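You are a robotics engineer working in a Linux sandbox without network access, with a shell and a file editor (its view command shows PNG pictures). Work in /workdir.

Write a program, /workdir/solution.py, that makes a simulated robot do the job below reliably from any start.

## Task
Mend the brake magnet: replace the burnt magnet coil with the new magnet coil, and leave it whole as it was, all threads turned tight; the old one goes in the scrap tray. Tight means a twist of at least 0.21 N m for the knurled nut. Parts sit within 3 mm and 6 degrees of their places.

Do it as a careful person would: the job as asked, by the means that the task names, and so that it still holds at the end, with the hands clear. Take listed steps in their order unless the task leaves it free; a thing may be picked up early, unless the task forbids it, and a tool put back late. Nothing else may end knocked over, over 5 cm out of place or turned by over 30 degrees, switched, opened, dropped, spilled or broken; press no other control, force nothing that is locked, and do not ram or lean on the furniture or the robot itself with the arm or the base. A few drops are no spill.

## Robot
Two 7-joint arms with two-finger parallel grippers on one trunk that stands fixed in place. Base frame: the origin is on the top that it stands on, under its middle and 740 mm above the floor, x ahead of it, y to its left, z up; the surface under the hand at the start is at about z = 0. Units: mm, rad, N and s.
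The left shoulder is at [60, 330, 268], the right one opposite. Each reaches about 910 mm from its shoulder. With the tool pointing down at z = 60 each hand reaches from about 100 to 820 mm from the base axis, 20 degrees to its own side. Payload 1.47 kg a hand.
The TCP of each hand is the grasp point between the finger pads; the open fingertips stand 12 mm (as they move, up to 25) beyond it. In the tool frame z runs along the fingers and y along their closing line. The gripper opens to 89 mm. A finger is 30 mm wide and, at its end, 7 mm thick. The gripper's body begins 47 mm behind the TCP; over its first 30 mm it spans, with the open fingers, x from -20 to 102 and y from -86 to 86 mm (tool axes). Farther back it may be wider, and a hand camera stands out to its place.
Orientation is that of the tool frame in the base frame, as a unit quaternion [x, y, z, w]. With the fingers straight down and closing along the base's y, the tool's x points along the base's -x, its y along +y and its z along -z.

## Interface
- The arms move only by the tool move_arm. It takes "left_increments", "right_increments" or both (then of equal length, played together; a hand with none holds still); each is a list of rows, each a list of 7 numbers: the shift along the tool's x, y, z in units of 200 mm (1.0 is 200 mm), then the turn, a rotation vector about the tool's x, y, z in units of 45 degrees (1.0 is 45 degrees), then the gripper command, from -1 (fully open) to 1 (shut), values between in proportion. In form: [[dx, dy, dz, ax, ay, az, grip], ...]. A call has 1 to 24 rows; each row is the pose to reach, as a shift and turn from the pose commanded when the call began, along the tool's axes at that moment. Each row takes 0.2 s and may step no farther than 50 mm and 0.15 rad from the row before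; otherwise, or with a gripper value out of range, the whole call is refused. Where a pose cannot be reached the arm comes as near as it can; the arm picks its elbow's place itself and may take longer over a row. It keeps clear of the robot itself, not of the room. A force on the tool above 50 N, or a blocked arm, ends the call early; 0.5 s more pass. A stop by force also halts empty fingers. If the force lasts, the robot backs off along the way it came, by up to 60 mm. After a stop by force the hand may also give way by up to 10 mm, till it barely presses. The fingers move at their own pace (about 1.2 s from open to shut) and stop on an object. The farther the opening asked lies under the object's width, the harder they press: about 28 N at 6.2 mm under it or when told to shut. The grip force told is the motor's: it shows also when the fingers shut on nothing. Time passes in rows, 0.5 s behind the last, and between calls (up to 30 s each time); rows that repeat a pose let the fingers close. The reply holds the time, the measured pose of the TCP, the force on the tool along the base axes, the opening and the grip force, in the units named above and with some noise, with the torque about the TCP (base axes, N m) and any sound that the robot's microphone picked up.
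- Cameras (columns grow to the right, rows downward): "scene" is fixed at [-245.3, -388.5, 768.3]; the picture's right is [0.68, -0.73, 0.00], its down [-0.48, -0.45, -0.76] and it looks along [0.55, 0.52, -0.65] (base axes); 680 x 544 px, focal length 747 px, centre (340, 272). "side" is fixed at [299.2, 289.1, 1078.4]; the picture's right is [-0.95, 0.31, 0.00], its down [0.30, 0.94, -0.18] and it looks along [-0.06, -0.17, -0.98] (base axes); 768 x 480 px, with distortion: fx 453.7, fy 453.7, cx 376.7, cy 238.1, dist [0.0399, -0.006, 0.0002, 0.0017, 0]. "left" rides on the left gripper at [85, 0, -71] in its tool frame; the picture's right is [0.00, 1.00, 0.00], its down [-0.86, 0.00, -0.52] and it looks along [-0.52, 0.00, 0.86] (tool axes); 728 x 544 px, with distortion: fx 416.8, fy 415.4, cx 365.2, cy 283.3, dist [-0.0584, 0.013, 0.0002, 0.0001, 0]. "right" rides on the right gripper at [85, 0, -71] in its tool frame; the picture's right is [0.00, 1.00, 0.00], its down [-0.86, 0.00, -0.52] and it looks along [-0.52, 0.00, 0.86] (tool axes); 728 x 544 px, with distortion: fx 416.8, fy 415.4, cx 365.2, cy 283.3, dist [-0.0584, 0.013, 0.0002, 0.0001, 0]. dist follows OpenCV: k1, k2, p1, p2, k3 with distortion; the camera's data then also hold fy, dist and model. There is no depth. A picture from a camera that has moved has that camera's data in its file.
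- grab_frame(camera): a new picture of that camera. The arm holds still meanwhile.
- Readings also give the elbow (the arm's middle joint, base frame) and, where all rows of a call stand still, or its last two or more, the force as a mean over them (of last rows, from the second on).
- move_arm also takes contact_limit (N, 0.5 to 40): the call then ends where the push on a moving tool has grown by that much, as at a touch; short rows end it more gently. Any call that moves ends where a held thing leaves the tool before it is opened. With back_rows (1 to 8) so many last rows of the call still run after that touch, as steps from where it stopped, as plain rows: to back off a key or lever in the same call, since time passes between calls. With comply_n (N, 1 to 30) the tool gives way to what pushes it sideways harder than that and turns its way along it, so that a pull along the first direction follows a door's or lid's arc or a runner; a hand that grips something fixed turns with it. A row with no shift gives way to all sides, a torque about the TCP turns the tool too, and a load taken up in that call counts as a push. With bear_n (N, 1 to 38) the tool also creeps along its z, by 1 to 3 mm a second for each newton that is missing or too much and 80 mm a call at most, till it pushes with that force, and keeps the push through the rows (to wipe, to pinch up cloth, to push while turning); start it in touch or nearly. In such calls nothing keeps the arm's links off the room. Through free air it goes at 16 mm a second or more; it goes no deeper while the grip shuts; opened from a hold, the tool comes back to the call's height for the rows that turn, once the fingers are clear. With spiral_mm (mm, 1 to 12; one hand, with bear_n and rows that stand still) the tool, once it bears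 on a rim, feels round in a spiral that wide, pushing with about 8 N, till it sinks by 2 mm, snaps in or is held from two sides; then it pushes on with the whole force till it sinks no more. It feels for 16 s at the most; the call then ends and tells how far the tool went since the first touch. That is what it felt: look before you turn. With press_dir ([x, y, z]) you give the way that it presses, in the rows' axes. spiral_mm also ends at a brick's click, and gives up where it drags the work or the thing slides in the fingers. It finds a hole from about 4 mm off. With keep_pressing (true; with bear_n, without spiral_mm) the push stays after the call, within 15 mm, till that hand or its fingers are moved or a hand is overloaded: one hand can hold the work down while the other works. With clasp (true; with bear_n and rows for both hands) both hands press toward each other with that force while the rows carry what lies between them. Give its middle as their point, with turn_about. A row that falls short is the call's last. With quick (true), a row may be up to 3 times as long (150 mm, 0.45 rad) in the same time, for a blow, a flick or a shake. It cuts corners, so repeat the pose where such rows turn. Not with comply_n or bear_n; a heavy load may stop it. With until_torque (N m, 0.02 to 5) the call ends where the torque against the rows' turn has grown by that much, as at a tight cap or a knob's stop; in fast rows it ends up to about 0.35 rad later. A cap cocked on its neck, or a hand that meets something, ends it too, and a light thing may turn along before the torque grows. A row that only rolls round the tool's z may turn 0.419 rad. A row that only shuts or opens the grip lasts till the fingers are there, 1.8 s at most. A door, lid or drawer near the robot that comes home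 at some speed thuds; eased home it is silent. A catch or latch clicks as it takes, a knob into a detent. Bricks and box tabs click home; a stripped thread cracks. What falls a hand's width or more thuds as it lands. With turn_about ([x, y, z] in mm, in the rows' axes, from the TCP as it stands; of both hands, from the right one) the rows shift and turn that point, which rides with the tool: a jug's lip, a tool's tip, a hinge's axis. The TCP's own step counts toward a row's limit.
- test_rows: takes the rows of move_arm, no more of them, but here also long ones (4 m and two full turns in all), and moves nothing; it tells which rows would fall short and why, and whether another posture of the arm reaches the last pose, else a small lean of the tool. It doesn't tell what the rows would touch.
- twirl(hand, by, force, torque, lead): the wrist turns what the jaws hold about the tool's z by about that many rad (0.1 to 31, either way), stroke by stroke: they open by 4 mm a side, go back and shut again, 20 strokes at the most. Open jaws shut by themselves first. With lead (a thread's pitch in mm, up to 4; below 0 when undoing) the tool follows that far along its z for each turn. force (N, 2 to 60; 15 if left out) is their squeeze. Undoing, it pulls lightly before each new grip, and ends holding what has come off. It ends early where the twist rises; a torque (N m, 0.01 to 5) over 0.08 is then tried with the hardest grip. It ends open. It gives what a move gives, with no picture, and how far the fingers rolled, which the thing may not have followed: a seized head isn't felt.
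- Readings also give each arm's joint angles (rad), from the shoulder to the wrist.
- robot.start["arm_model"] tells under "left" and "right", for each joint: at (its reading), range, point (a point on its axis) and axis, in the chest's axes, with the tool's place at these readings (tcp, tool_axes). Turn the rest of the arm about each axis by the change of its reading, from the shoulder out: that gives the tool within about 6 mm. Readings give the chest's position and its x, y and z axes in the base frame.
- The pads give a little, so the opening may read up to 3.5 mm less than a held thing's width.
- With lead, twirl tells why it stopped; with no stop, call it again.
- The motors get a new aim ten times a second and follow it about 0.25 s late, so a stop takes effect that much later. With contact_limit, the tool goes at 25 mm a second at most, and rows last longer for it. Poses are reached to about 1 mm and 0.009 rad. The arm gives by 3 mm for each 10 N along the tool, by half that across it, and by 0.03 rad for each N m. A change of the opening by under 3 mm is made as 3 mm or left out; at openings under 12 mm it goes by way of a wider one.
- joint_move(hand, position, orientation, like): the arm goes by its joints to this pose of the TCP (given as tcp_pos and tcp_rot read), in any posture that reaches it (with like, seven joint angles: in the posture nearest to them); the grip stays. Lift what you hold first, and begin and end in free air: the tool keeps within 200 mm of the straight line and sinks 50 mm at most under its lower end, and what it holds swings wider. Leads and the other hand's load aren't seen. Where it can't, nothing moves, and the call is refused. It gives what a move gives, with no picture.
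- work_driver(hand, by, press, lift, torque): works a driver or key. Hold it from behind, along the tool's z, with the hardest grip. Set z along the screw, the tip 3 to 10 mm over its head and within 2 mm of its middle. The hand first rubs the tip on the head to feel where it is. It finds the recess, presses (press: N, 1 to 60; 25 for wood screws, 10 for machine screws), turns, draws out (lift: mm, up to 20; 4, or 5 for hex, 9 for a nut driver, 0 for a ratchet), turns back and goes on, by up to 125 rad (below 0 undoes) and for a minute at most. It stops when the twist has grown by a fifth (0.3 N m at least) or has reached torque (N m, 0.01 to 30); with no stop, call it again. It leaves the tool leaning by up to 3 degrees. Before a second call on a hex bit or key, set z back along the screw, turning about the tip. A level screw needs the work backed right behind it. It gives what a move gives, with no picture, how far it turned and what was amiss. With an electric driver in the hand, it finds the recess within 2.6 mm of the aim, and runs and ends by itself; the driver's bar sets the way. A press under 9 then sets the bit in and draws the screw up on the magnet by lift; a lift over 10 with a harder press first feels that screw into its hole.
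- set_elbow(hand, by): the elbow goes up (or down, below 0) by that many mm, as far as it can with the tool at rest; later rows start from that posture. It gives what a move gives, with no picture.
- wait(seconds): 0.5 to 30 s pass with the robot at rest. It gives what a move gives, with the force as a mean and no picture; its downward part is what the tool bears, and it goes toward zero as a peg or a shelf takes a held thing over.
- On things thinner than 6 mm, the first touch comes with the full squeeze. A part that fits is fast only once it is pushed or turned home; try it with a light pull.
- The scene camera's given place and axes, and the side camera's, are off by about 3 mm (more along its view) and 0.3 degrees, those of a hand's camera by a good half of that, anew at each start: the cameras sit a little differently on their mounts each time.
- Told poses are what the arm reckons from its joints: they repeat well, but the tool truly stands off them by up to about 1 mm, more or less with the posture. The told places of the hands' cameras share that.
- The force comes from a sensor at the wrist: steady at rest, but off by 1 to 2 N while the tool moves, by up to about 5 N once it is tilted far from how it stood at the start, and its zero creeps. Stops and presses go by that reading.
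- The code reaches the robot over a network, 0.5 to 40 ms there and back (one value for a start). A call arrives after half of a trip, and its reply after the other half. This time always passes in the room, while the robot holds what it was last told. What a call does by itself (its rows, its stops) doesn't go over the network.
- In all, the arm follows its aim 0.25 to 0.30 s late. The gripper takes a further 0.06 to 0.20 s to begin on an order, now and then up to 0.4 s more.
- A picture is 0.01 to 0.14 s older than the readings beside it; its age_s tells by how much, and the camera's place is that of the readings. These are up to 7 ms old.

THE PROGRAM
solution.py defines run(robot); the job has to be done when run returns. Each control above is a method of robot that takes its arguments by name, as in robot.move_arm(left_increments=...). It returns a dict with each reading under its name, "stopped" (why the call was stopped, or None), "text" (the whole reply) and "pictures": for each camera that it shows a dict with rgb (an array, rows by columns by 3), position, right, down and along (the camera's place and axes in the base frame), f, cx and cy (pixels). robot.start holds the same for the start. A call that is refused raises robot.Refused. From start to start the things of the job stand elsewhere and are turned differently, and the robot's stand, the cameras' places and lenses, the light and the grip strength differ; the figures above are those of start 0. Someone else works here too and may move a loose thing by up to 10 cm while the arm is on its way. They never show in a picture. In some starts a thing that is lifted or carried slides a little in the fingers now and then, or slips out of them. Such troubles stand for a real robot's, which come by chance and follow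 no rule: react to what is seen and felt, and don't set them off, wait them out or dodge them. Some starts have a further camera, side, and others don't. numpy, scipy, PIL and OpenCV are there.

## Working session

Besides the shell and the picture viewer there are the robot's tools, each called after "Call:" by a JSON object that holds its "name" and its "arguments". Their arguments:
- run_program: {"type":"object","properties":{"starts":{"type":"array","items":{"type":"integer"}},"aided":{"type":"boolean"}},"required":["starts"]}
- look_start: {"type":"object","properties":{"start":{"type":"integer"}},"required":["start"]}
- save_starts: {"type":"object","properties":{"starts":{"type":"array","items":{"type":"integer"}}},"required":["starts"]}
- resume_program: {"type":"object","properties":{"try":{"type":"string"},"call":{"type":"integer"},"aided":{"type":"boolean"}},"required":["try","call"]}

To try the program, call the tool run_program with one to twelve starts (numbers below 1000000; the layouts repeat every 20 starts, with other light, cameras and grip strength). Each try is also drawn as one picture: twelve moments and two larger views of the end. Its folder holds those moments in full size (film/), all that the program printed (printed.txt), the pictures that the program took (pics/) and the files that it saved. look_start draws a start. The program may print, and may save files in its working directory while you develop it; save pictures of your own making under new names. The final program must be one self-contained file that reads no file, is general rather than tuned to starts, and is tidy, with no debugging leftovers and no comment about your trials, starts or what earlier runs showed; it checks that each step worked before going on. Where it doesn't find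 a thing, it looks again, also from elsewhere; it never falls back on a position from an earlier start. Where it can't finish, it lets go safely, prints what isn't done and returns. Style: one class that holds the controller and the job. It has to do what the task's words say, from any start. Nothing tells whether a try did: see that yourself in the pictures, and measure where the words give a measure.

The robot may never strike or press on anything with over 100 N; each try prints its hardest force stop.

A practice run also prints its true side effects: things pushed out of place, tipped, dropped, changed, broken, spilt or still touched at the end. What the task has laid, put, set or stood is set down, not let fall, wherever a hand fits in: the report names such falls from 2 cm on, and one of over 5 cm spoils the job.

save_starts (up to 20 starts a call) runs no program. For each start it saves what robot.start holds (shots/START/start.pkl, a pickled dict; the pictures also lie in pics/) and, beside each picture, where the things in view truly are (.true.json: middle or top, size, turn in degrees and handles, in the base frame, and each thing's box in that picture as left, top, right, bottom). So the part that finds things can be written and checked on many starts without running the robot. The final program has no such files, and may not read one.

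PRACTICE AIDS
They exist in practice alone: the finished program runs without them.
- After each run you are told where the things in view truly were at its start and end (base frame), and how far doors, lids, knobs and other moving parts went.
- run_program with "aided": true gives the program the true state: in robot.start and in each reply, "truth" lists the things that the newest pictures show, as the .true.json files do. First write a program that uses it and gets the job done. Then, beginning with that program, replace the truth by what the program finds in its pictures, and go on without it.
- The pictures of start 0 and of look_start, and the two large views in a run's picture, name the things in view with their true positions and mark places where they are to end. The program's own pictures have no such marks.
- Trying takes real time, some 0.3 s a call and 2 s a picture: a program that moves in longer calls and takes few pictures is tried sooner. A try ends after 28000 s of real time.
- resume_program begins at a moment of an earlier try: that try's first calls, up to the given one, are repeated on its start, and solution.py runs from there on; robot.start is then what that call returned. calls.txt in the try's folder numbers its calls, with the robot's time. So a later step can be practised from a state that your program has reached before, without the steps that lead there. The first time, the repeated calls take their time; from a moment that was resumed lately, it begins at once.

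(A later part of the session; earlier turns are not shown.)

```bash
cd /workdir && ls && wc -l src/* && cat src/a_head.py
```

```text
dev
pics
runs
shots
solution.py
src
src_v1
src_v2a
start0
view
   157 src/a_head.py
  1355 src/all.py
   157 src/b_vision.py
   307 src/c_motion.py
   246 src/d_find.py
   488 src/e_handle.py
  2710 total
"""Mend the brake magnet: swap its burnt coil for the new one and close it up again.

Lengths are in mm. Poses are 4 x 4 matrices in the base frame. A part's own frame has its
origin in its middle, z up and x along the magnet's long side when it is in place.
"""
from itertools import groupby, islice, product
from types import SimpleNamespace as Record

import cv2
import numpy as np
from numpy.linalg import inv, norm
from scipy import ndimage
from scipy.spatial.transform import Rotation


def pose(x=0.0, y=0.0, z=0.0, yaw=0.0, pitch=0.0, roll=0.0):
    """A pose from a place and angles in degrees."""
    matrix = np.eye(4)
    matrix[:3, :3] = Rotation.from_euler("ZYX", [yaw, pitch, roll], degrees=True).as_matrix()
    matrix[:3, 3] = x, y, z
    return matrix


def screw(twist):
    """A pose from a shift and a rotation vector."""
    matrix = pose(*twist[:3])
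    matrix[:3, :3] = Rotation.from_rotvec(twist[3:]).as_matrix()
    return matrix


def twist_of(matrix):
    """The shift and the rotation vector of a pose."""
    return np.r_[matrix[:3, 3], Rotation.from_matrix(matrix[:3, :3]).as_rotvec()]


def at_height(matrix, height):
    return pose(z=height - matrix[2, 3]) @ matrix


def distance(first, second):
    """How far two poses are apart, a degree counting as about a millimetre."""
    return norm(twist_of(inv(first) @ second) * np.repeat([1, 60], 3))


def tilt_of(matrix):
    """The degrees by which a pose's z is off pointing down."""
    return np.degrees(np.arccos(np.clip(-matrix[2, 2], -1, 1)))


def underside(part, where):
    """How far a part reaches below its middle at this pose."""
    up = abs(where[2, :3])
    return (up @ part.size if part is not NUT else norm(up[:2]) * part.size[0] + up[2] * part.size[2]) / 2


def moved(matrix, points):
    return points @ matrix[:3, :3].T + matrix[:3, 3]


def wrapped(degrees):
    return (degrees + 180.0) % 360.0 - 180.0


def angle_of(vector):
    return np.degrees(np.arctan2(vector[1], vector[0]))


def lattice(low, high, step):
    """Points that fill a box, its faces included."""
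    axes = [np.linspace(a, b, int(np.ceil((b - a) / step)) + 1) for a, b in zip(low, high)]
    return np.stack(np.meshgrid(*axes, indexing="ij"), -1).reshape(-1, len(axes))


def face(top, colour, *rims):
    """The top face of a thing, as points of its edges, its coloured area and its holes.

    The first rim is the outline, the others are holes. Each is a rounded rectangle: (middle
    along x, half length, half width, corner radius, depth of the edge under the top, further
    depth of the edge that shows where the side is turned to the camera).
    """
    edges, depths = [], []
    grid = lattice((*np.negative(rims[0][1:3]), top), (*rims[0][1:3], top), 1.5)
    for number, (middle, half_x, half_y, radius, depth, side) in enumerate(rims):
        sign = -1 if number else 1
        core = np.array([half_x, half_y]) - radius
        angles = np.linspace(0, 2 * np.pi, 721)
        normals = np.c_[np.cos(angles), np.sin(angles)]
        line = np.sign(normals.round(9)) * core + radius * normals
        length = np.r_[0, np.cumsum(norm(np.diff(line, axis=0), axis=1))]
        count = max(12, 4 * int(length[-1] / 8))
        stations = (np.arange(count) + 0.5) * length[-1] / count
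        x, y, angle = (np.interp(stations, length, values) for values in (*line.T, angles))
        zero = np.zeros(count)
        edges.append(np.c_[x + middle, y, zero + top - depth,
                           sign * np.cos(angle), sign * np.sin(angle), zero, zero + side])
        depths.append(sign * (radius - norm(np.maximum(abs(grid[:, :2] - (middle, 0)) - core, 0), axis=1)))
    edges = np.vstack(edges)
    return Record(top=top, colour=colour, points=edges[:, :3], normals=edges[:, 3:6], side=edges[:, 6],
                  area=grid[np.min(depths, axis=0) > 1], holes=grid[np.min(depths[1:] or [0 * depths[0]], axis=0) < -1],
                  round=rims[0][1] == rims[0][3])


FLANGE = (0, 26.8, 28.3, 8.0, 0.1, 1.7), (0, 14.6, 17.6, 1.5, 0.0, 0.0)
NUT = Record(name="knurled nut", size=np.array([29.0, 29.0, 14.0]), seat=109.0,
             face=face(7.0, "brass", (0, 14.3, 14.3, 14.3, 0.8, 0), (0, 4.2, 4.2, 4.2, 0.7, 0)))
BAR = Record(name="keeper bar", size=np.array([112.0, 34.0, 16.0]), seat=94.0,
             face=face(8.0, "steel", (0, 55.9, 16.9, 1.5, 0.7, 0), (0, 4.6, 4.6, 4.6, 1.0, 0),
                       (49, 3.5, 3.5, 3.5, 1.0, 0), (-49, 3.5, 3.5, 3.5, 1.0, 0)))
OLD = Record(name="burnt coil", size=np.array([54.0, 57.0, 48.0]), seat=58.0,
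             face=face(24.0, "burnt", *FLANGE))
NEW = Record(name="new coil", size=OLD.size, seat=OLD.seat,
             face=face(24.0, "cream", *FLANGE))
TRAY = Record(name="scrap tray", size=np.array([150.0, 120.0, 30.0]),
              face=face(15.0, "red", (0, 74.8, 59.8, 9.0, 1.5, 0.0)))
PARTS = NUT, BAR, OLD, NEW, TRAY
CORE = [((-78, -38, 0), (78, 38, 18)), ((-60, -22, 0), (60, 22, 34)),
        ((-57, -17, 0), (57, 17, 95)), ((-4, -4, 0), (4, 4, 115))]
TAB = (18.5, 20.0, 24.0), (21.5, 23.0, 25.5)        # a box round one of a coil's two terminals
TRAY_FLOOR = 4.0
NUT_GRIP = 19.5         # from the nut's middle up to the TCP
PITCH = 1.25            # of the stud's thread
STROKE = 178.0          # degrees that the nut is turned with one grip
TIGHT = 0.21            # N m
HOVER = 170.0           # height of the TCP at which hand and load clear the magnet
HIGH = 345.0            # and at which they clear all that stands on the table
OPEN = 89.0
CELL = 10.0
AIR = lattice((0, -720, 5), (800, 720, 285), CELL).reshape(81, 145, 29, 3)
SURVEY = ((250, 0, 190), (240, 190, 212), (270, 200, 90), (350, 190, 10), (260, 130, -40),
          (380, -80, 0), (270, -110, 90))       # x, y and yaw of the right hand's viewpoints
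LEVEL = 5, 5, 0.01, 1e-4, 1e-4, 0.1                 # how far a fit may move a thing that lies flat
WORK_AREA = (-20.0, -520.0), (620.0, 520.0)
Setback = InterruptedError      # a step went wrong and may be tried again


class MagnetRepair:
    """The controller of both arms and the job that they do."""

    def __init__(self, robot):
        self.robot, self.reply = robot, robot.start
        self.camera_error = {camera: np.zeros(6) for camera in robot.start["pictures"]}
        chest = pose(*robot.start["chest position"])
        chest[:3, :3] = np.transpose(robot.start["chest axes"])
        self.arms = {}
        for self.hand, side in (("left", 1), ("right", -1)):
            shoulder = moved(chest, np.array(robot.start["arm_model"][self.hand]["point"][0]))
            self.arms[self.hand] = Record(side=side, shoulder=shoulder[:2], aim=self.tcp(), opening=OPEN)
        self.open_air = np.zeros(AIR.shape[:3], bool)
        self.strange = AIR[..., 2] < AIR[..., 2].max()
        self.magnet = None      # on the table, under the stud
        self.sweep = None       # the hand's yaw halfway through a stroke on the nut
        self.where = {part.name: None for part in PARTS}    # each thing's pose, where it is known
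        self.lost_near = {}     # where to begin looking for it otherwise
        self.bias = {}          # what turns a held part's pose as seen into its true one, by hand and seat
        self.tried = []         # the tool poses set out for since a part was last picked up
        self.load = None        # the part in the fingers, and its pose in the tool frame
```

```bash
cd /workdir && cat src/e_handle.py
```

```text
    # ------------------------------------------------------------------ taking and placing

    def grips(self, part, where):
        """The ways to grip a part at this pose, each with the tool's pose in the part's frame.

        A proper grip is one with which the part can be put on the magnet. The others cost more
        the more the hand must lean, to take the part and then to set it down the right way up.
        """
        turns = range(0, 360, 30 if part is NUT else 180 if part is BAR else 90)
        sides = [(pose(yaw=turn), part is NUT or turn % 180 == 0, part.size[1 - turn % 180 // 90]) for turn in turns]
        faces = [(pose(roll=roll), False, part.size[2]) for roll in (90, -90)]
        for (jaws, square, width), lean in product(sides + faces, range(0, 360, 15)):
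            grip = jaws @ pose(pitch=lean, roll=180)
            slant = tilt_of(where @ grip)
            if slant > 47:
                continue
            off = tilt_of(grip) if part is NEW else 90 - abs(90 - tilt_of(grip))
            leaning = (slant / 30) ** 2 + ((off / 30) ** 2 if off < 110 else (off / 30 - 3) ** 2 + 12)
            reach = self.finger_reach(width)
            tips = moved(where @ grip, lattice((-15, -width / 2 - 9, 0), (15, width / 2 + 9, 0), 1e3))
            deepest = (tips[:, 2].min() - where[2, 3] + underside(part, where) - 1.0) / np.cos(np.radians(slant))
            for shift, depth in product((0, 30, -30) if part is BAR else (0,), (5.5, 1.0, -3.0)):
                if depth <= deepest:
                    proper = square and lean == 0 and shift == 0 and depth > 5
                    awkward = 4 * (not proper) + abs(shift) / 30 + (depth / 4 if jaws[2, 1] else 1 - depth / 5.5)
                    yield Record(part=part, grip=pose(shift) @ grip @ pose(z=depth - reach), width=width,
                                 proper=proper, cost=awkward + leaning)

    @staticmethod
    def backed_off(tool):
        """The pose from which the tool comes in along its own axis."""
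        return tool @ pose(z=-np.clip((tool[2, 3] - HOVER) / tool[2, 2], 30, 150))

    def choose_grip(self, part, hands):
        """The handiest grip that fits in and is in reach, changing hands if need be."""
        where = self.where[part.name]
        hands = [hand for hand in hands if norm(where[:2, 3] - self.arms[hand].shoulder) < 780]
        options = [Record(**vars(grip), hand=hand) for hand, grip in product(hands, self.grips(part, where))]
        for option in options:
            tool = where @ option.grip
            option.cost += abs(self.polar(tool, hand=option.hand)[3]) / 180
            option.cost += self.crowding(tool, option.width + 14, part, option.hand)
            option.cost += 3 * sum(distance(tool, tried) < 20 for tried in self.tried)
        options = sorted((option for option in options if np.isfinite(option.cost)), key=lambda option: option.cost)[:100]
        for option in sorted(options, key=lambda option: ((option.cost - options[0].cost) // 5, hands.index(option.hand))):
            self.use(option.hand)
            if self.reachable(self.backed_off(where @ option.grip), where @ option.grip):
                option.proper &= option.hand == "right"
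                self.tried.append(where @ option.grip)
                print("   grip", option.hand, twist_of(option.grip), option.width, option.proper, option.cost)  #DEV
                return option
        self.lose(part, where, "is out of both hands' reach")

    def approach(self, part, hands):
        """Bring a hand over a part, and see that it is still there; returns the grip to use."""
        for _ in range(4):
            planned = self.locate(part)
            load = self.choose_grip(part, hands)
            self.jaws(load.width + 14)
            self.travel(self.backed_off(planned @ load.grip))
            if not self.on_table(part) or self.gaps(planned[:3, 3], part) < 35:
                return load
            where = self.spot([self.picture()], part, planned[:2, 3])
            if where is None:
                self.lose(part, planned, "is not where it was")
            turn = angle_of((inv(where) @ planned)[:, 0])
            self.where[part.name] = where = where @ pose(yaw=turn if part is NUT else 180 * round(turn / 180))
            if distance(planned, where) < 8:
                self.travel(self.backed_off(where @ load.grip))
                return load
        raise Setback(f"the {part.name} did not stay in one place")

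    def pick(self, part, hands=("right", "left")):
        """Take a part from where it is and lift it clear."""
        load = self.approach(part, hands)
        where = self.where[part.name]
        tool = where @ load.grip
        met = self.slide(tool, 6.0, contact_limit=7) and self.slide(tool, 3.0, contact_limit=7)
        if not met and load.proper and distance(where, self.seat_of(part)) < 1e-6:
            self.learn_bias(part, inv(self.tcp()) @ where)
        if met or not -9 < self.jaws(0) - load.width < 4:
            self.jaws(load.width + 14)
            self.slide(self.backed_off(tool), 20.0)
            self.lose(part, where, "was missed")
        load.proper &= abs(self.reading("width") - load.width) < 2
        load.width = float(self.reading("width"))
        load.held = inv(load.grip)
        load.held[[0, 2], 3] = moved(inv(self.tcp()), where[:3, 3])[[0, 2]]
        self.load, self.where[part.name] = load, None
        self.tried.clear()
        self.lift()

    def lift(self):
        """Take the load clear of the magnet, straight up if the arm can."""
        goal = at_height(self.arm.aim, max(HOVER, self.arm.aim[2, 3] + 30))
        self.slide(goal if self.reachable(goal) else self.backed_off(self.arm.aim), 12.0)

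    def see_in_hand(self, part, expected):
        """The pose in the tool frame at which the camera sees a part between the fingers, or None."""
        view, tool = self.picture(), self.tcp()
        frame = tool @ pose(*expected[:3, 3])
        faces = [(part.face, inv(frame) @ tool @ expected)]
        starts = [pose(x, 0, z, pitch=pitch) for x, z, pitch in
                  ((0, 0, 0), (6, 0, 0), (-6, 0, 0), (0, 7, 0), (0, 0, 9), (0, 0, -9))]
        fits = [self.fit([view], faces, frame @ start, (3, 1, 2, 3e-3, 0.05, 5e-3)) for start in starts]
        where, quality = max(fits, key=lambda fit: fit[1] - distance(frame, fit[0]) / 150)
        print("   in hand", part.name, twist_of(inv(frame) @ where) * np.repeat([1, 57.3], 3), round(quality, 2))  #DEV
        return inv(tool) @ where @ faces[0][1] if quality > 0.35 else None

    def learn_bias(self, part, held):
        """Note how the camera misjudges a part that still sits in its place, between open fingers."""
        if (self.hand, part.seat) not in self.bias:
            seen = self.see_in_hand(part, held)
            if seen is not None and distance(held, seen) < 6:
                self.bias[self.hand, part.seat] = held @ inv(seen)

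    def regauge(self):
        """See how the load lies in the fingers now; tells whether it could be made out."""
        load = self.load
        if load.held[2, 2] > -0.8:
            return False
        bias = self.bias.get((self.hand, load.part.seat), np.eye(4))
        seen = self.see_in_hand(load.part, inv(bias) @ load.held)
        if seen is not None:
            load.held = bias @ seen
        print("   held", load.held[:3, 3], load.held[:3, 2])  #DEV
        return seen is not None

    def tool_for(self, where):
        """The tool pose that has the load at this pose."""
        return where @ inv(self.load.held)

    def turn_to(self, where):
        """How far the hand has to turn to have the load at this pose, in rad."""
        return norm(twist_of(inv(self.arm.aim) @ self.tool_for(where))[3:])

    def let_go(self, where):
        load, self.load = self.load, None
        self.jaws(load.width + 14)
        self.where[load.part.name] = where
        self.slide(self.backed_off(self.arm.aim), 25.0)

    def set_down(self, where):
        """Lower the load till it stands at this pose, and let go; False if it met something else."""
        part = self.load.part
        self.travel(pose(z=55) @ self.tool_for(where))
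        self.regauge()
        goal = self.tool_for(where)
        self.travel(pose(z=55) @ goal)
        if self.lower(pose(z=14) @ goal, 4.0, step=5.0, beyond=0.0) > 3 or self.lower(goal, 3.0, beyond=12.0) > 12:
            self.slide(pose(z=55) @ goal, 10.0)
            return False
        self.let_go(where)
        if abs(where[2, 2]) < 0.999:
            self.where[part.name], self.lost_near[part.name] = None, where[:2, 3]
        elif where[2, 2] < 0 and part is not NEW:
            self.where[part.name] = where @ pose(roll=180)
        return True

    def fits_at(self, where, doubt=2.0):
        """Whether the hand has the room and the reach to put its load at this pose."""
        tool = self.tool_for(where)
        return (self.crowding(pose(z=1.5) @ tool, self.load.width + 14, self.load.part) < doubt
                and self.reachable(pose(z=55) @ tool, tool, self.backed_off(tool)))

    def stances(self, flat):
        """Orientations in which the load may be let go, best first.

        It rests on a side, or as near to that as the hand can lean, so that it settles there.
        With flat, the side that it has to stand on comes before the others.
        """
        part, held = self.load.part, pose(roll=180) @ pose(*-self.load.held[:3, 3]) @ self.load.held
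        x, y, z = held[:3, :3].T
        proper, others = [z] if part is NEW else [z, -z], [x, -x, y, -y]
        slants = 0, 15, 30, 38 if part in (OLD, NEW) else 54
        for ups in (proper, others) if flat else (proper + others,):
            for slant, up in product(slants, sorted(ups, key=lambda up: -up[2])):
                lean = max(0.0, np.degrees(np.arccos(min(up[2], 1.0))) - slant)
                if lean <= 62:
                    hinge = np.cross(up, (0, 0, 1))
                    yield screw(np.r_[0, 0, 0, np.radians(lean) * hinge / max(norm(hinge), 1e-9)]) @ held
        yield held

    def park(self):
        """Set the load down on a free piece of the table."""
        part = self.load.part
        places = list(islice(self.parking_places(part), 40))
        for stance, doubt, (x, y) in product(list(self.stances(True)), (0.5, 4.0), places):
            options = [pose(x, y, underside(part, stance), yaw) @ stance for yaw in range(0, 360, 30)]
            options = [where for where in sorted(options, key=self.turn_to) if self.is_bare(part, where)]
            where = next((where for where in options if self.fits_at(where, doubt)), None)
            if where is not None and self.set_down(where):
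                return
        raise RuntimeError(f"there is no free place for the {part.name}")

    def put_aside(self, part):
        if not self.on_table(part):
            if self.load is None:
                self.pick(part)
            self.park()
            self.locate(part)

    def fetch(self, part):
        """Have a part in the right hand, gripped so that it can go on the magnet."""
        for _ in range(6):
            if self.load is None:
                self.pick(part)
            if self.load.proper:
                return
            self.park()
        raise Setback(f"the {part.name} could not be gripped squarely")

    def bring_over_stud(self, part, yaws, height):
        """Hold a part this high over its seat, as it lies in the fingers; returns the seated pose."""
        self.fetch(part)
        seats = [self.seat_of(part) @ pose(yaw=yaw) for yaw in yaws]
        if part is NEW:
            seats.sort(key=self.turn_to)
        seat = next((seat for seat in seats if self.fits_at(pose(z=height) @ seat)), seats[0])
        self.travel(at_height(self.tool_for(seat), HOVER + 5))
        if not self.regauge() or tilt_of(self.load.held) > 10 or abs(self.load.held[0, 3]) > 10:
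            self.load.proper = False
            raise Setback(f"the {part.name} has shifted in the fingers")
        self.travel(pose(z=height) @ self.tool_for(seat))
        return seat

    def feel_in(self, force, width):
        """Bear on the rim that the load stands on, and feel round till it sinks."""
        down = inv(self.arm.aim)[:3, :3] @ (0, 0, -1)
        self.play([self.arm.aim] * 3, bear_n=force, spiral_mm=width, press_dir=down.round(4).tolist())

    def put_on(self, part):
        """Lower the new coil on to the core, or the bar on to its dowels, and see that it is home."""
        seat = self.bring_over_stud(part, (0, 180), 62.0 if part is NEW else 36.0)
        goal = self.tool_for(seat)
        height = self.lower(goal, 6.0, step=3.0)
        for _ in range(2):
            if height > 2.5:
                self.feel_in(10, 4)
                height = self.lower(pose(*(self.arm.aim - goal)[:2, 3]) @ goal, 8.0, step=3.0)
        print("   left", height)  #DEV
        if height > 6.0:
            self.lift()
            raise Setback(f"the {part.name} did not go home")
        self.let_go(self.seat_of(part))
        self.check_home(part)

    def check_home(self, part):
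        seat = self.seat_of(part)
        where, quality = self.measure(self.picture(), part.face, seat, (0.6, 0.6, 3, 0.05, 0.05, 0.05))
        error = twist_of(inv(seat) @ where)
        print("   home", part.name, error.round(3), quality)  #DEV
        if not quality or norm(error[:2]) > 2.5 or error[2] > 2.8 or norm(error[3:5]) > 0.07:
            self.lose(part, seat, "is not seated")

    def find_tray(self):
        """Look at the tray once more, as it may have been moved; returns the view."""
        tray = self.where[TRAY.name]
        view = self.look_at(tray[:2, 3], 215.0, -25.0 if self.load else 0.0)
        self.where[TRAY.name] = self.spot([view], TRAY, tray[:2, 3]) if view else None
        if self.where[TRAY.name] is None:
            self.lose(TRAY, tray, "is not where it was")
        return view

    def place_in_tray(self):
        """A pose for the load in the tray that the hand can reach, or None."""
        tray = self.where[TRAY.name]
        stance = next(self.stances(False))
        along = max(stance[:3, :3].T, key=lambda axis: abs(axis[0]))
        spots = [at_height(tray, TRAY_FLOOR + underside(OLD, stance)) @ pose(x, y, 0, yaw - angle_of(along)) @ stance
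                 for x, y in lattice((-36, -22), (36, 22), 18) for yaw in (0, 90, 180, 270)]

        def cost(where):
            cramped = max(0.0, 215 - self.polar(self.tool_for(where))[0])
            return norm((where - tray)[:2, 3]) + 20 * self.turn_to(where) + 2 * cramped

        return next((where for where in sorted(spots, key=cost) if self.fits_at(where)), None)

    def scrap_old_coil(self):
        """Stand the burnt coil in the tray. Where the right hand can't reach in, the left takes over."""
        self.locate(TRAY)
        for hands in ("right", "left"), ("left", "right"):
            if self.load is None:
                self.pick(OLD, hands)
            self.find_tray()
            where = self.place_in_tray()
            if where is not None:
                break
            self.park()
        if where is None or not self.set_down(where):
            raise Setback("the burnt coil did not get into the tray")
        view = self.find_tray()
        if abs(where[2, 2]) < 0.999 or not self.measure(view, OLD.face, self.where[OLD.name], LEVEL)[1]:
            self.where[OLD.name], self.lost_near[OLD.name] = None, where[:2, 3]
        offset = (inv(self.where[TRAY.name]) @ self.locate(OLD))[:3, 3]
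        print("   in tray", offset)  #DEV
        if np.any(abs(offset) > (52, 37, 21)):
            raise Setback("the burnt coil is not in the tray")

    # ------------------------------------------------------------------ the nut

    def nut_rise(self):
        """How far the nut on the stud stands over its seat, as the camera sees it from above."""
        self.use("right")
        self.jaws(NUT.size[0] + 11)
        self.travel(self.backed_off(self.on_nut(-1, 0.0)))
        view, seat = self.picture(), self.seat_of(NUT)
        fits = [self.measure(view, NUT.face, pose(z=rise) @ seat, (0.05, 0.05, 4, 1e-3, 1e-3, 1e-3))
                for rise in (0, 5, 10)]
        where, quality = max(fits, key=lambda fit: fit[1])
        print("   rise", where[2, 3] - seat[2, 3], quality)  #DEV
        if not quality:
            self.lose(NUT, seat, "is not on the stud")
        return where[2, 3] - seat[2, 3]

    def on_nut(self, way, rise):
        """The tool pose from which a stroke begins; way is 1 to do the nut up, -1 to undo it."""
        x, y, z = self.seat_of(NUT)[:3, 3]
        return pose(x, y, z + NUT_GRIP + max(rise, 0.0), self.sweep + way * STROKE / 2, roll=180)

    def rolls(self, way, count, lead=0.0):
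        """Poses that roll the tool through one stroke while it follows a thread of this lead."""
        return [self.arm.aim @ pose(z=lead * angle / 360, yaw=angle)
                for angle in np.linspace(0, way * STROKE, count + 1)[1:]]

    def straddle_nut(self, start):
        """Bring the open fingers round the nut on the stud."""
        self.jaws(NUT.size[0] + 11)
        if norm((self.arm.aim - start)[:3, 3]) < 12:
            self.follow([start])
        else:
            self.travel(pose(z=20) @ start)
            if self.lower(start, 7.0, step=4.0, beyond=0.0) > 2:
                raise Setback("the fingers met something at the nut")

    def take_nut(self, way, rise):
        """Close the fingers on the nut on the stud, with a whole stroke ahead of them."""
        start, back = self.on_nut(way, rise), self.rolls(-way, 8)
        if distance(back[-1], start) < 0.6:
            self.play([self.arm.aim, *back, back[-1]], [NUT.size[0] + 11] * 9 + [0])
        else:
            self.straddle_nut(start)
            self.jaws(0)
        if abs(self.reading("width") - NUT.size[0]) > 3:
            self.lose(NUT, start, "was missed")

    def thread_holds(self):
        """Pull lightly at the gripped nut. If it comes, the hand stays up with it."""
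        rest = self.arm.aim
        self.play([pose(z=4) @ rest] * 3)
        holds = self.reading("contact_force")[2] < -3.5 and self.tcp()[2, 3] - rest[2, 3] < 2.8
        print("   pull", self.reading("contact_force")[2], self.tcp()[2, 3] - rest[2, 3])  #DEV
        if holds:
            self.play([rest])
        return holds

    def carry_nut(self):
        """Count the gripped nut as the hand's load, and lift it off the stud."""
        self.load = Record(part=NUT, width=NUT.size[0], held=pose(z=NUT_GRIP, roll=180), proper=True)
        self.where[NUT.name] = None
        self.lift()

    def unscrew_nut(self):
        if self.on_stud(NUT, 11.0):
            rise = self.nut_rise()
            if rise < 2.0:
                rise = 0.0
                self.straddle_nut(self.on_nut(1, rise))
                self.learn_bias(NUT, pose(*moved(inv(self.tcp()), self.seat_of(NUT)[:3, 3]), roll=180))
            for _ in range(26):
                self.take_nut(-1, rise)
                self.play(self.rolls(-1, 8, PITCH))
                rise = min(rise + PITCH * STROKE / 360, 10.0)
                if rise > 5.0 and not self.thread_holds():
                    break
            else:
                raise Setback("the nut did not come off")
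            self.carry_nut()
        self.put_aside(NUT)

    def set_nut_on_stud(self):
        """Lower the nut over the stud's end, down to the start of the thread, and let go."""
        start = self.on_nut(1, 0.0)
        seat = self.bring_over_stud(NUT, [angle_of((inv(self.magnet) @ start)[:, 0])], 22.0)
        goal = self.tool_for(seat)
        rise = self.lower(pose(z=7) @ goal, 3.0, beyond=3.0) + 7
        for _ in range(2):
            if rise > 9.8:
                self.feel_in(6, 4)
                rise = self.tcp()[2, 3] - goal[2, 3]
        print("   entered", rise)  #DEV
        if rise > 9.8:
            self.lift()
            raise Setback("the nut did not go on to the stud")
        self.let_go(pose(z=rise) @ self.seat_of(NUT))

    def catch_thread(self, rise):
        """Turn the nut on the stud, bearing lightly, till a pull shows that the thread has it."""
        for _ in range(4):
            self.take_nut(1, rise)
            self.play(self.rolls(1, 16), bear_n=4)
            self.play([self.tcp()])
            if self.thread_holds():
                return
            self.lower(pose(z=-6) @ self.arm.aim, 3.0, beyond=0.0)
        self.play([pose(z=4) @ self.arm.aim])
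        self.carry_nut()
        raise Setback("the thread did not take the nut")

    def screw_nut_on(self):
        if not self.on_stud(NUT, 11.0):
            self.set_nut_on_stud()
        rise = self.nut_rise()
        if rise > 5.0:
            self.catch_thread(rise)
            rise -= PITCH / 2
        for _ in range(int(max(rise, 0) / (PITCH * STROKE / 360)) + 5):
            self.take_nut(1, rise)
            if self.play(self.rolls(1, 8, PITCH), until_torque=0.15) and rise < 2.0:
                break
            rise -= PITCH * STROKE / 360
        twist = self.tighten()
        self.jaws(NUT.size[0] + 11)
        self.slide(self.backed_off(self.arm.aim), 20.0)
        self.where[NUT.name] = self.seat_of(NUT)
        if twist < TIGHT:
            raise Setback(f"the nut took a twist of only {twist:.2f} N m")
        self.check_home(NUT)
        print(f"the nut took a twist of {twist:.2f} N m")

    def tighten(self):
        """Turn the seated nut on with the full grip; returns the greatest steady twist it took."""
        twist = 0.0
        for _ in range(3):
            self.jaws(NUT.size[0] + 11)
            idle = self.reading("wrist_torque")[2]
            self.take_nut(1, 0.0)
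            self.play(self.rolls(1, 24)[:17], until_torque=0.45)
            for _ in range(10):
                twist = max(twist, self.reading("wrist_torque")[2] - idle)
                if twist > 1.3 * TIGHT:
                    return twist
                self.play([self.arm.aim @ pose(yaw=4)])
        return twist

    # ------------------------------------------------------------------ the job

    def attempt(self, step):
        """Do a step, taking it up again after each setback."""
        for again in range(10):
            try:
                if again:
                    self.stand_clear()
                return step()
            except Setback as setback:
                print(f"trying again: {setback}")
        raise RuntimeError("it went wrong too often")

    def stand_clear(self):
        if self.load is None:
            self.jaws(self.reading("width") + 14)
        self.rise_to(HOVER)

    def run(self):
        steps = [("find the magnet, the new coil and the tray", self.find_everything),
                 ("take the nut off", self.unscrew_nut),
                 ("take the keeper bar off", lambda: self.put_aside(BAR)),
                 ("put the burnt coil in the scrap tray", self.scrap_old_coil),
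                 ("put the new coil on the core", lambda: self.put_on(NEW)),
                 ("put the keeper bar back", lambda: self.put_on(BAR)),
                 ("screw the nut on tight", self.screw_nut_on)]
        try:
            while steps:
                self.attempt(steps[0][1])
                print(f"done: {steps.pop(0)[0]}")
        except (RuntimeError, self.robot.Refused) as trouble:
            print(f"stopped: {trouble}\nnot done: " + "; ".join(name for name, _ in steps))
        try:
            if self.load:
                self.park()
            self.stand_clear()
            self.rise_to(300.0)
        except (RuntimeError, Setback, self.robot.Refused) as trouble:
            print(f"could not draw the hand back: {trouble}")


def run(robot):
    MagnetRepair(robot).run()
```

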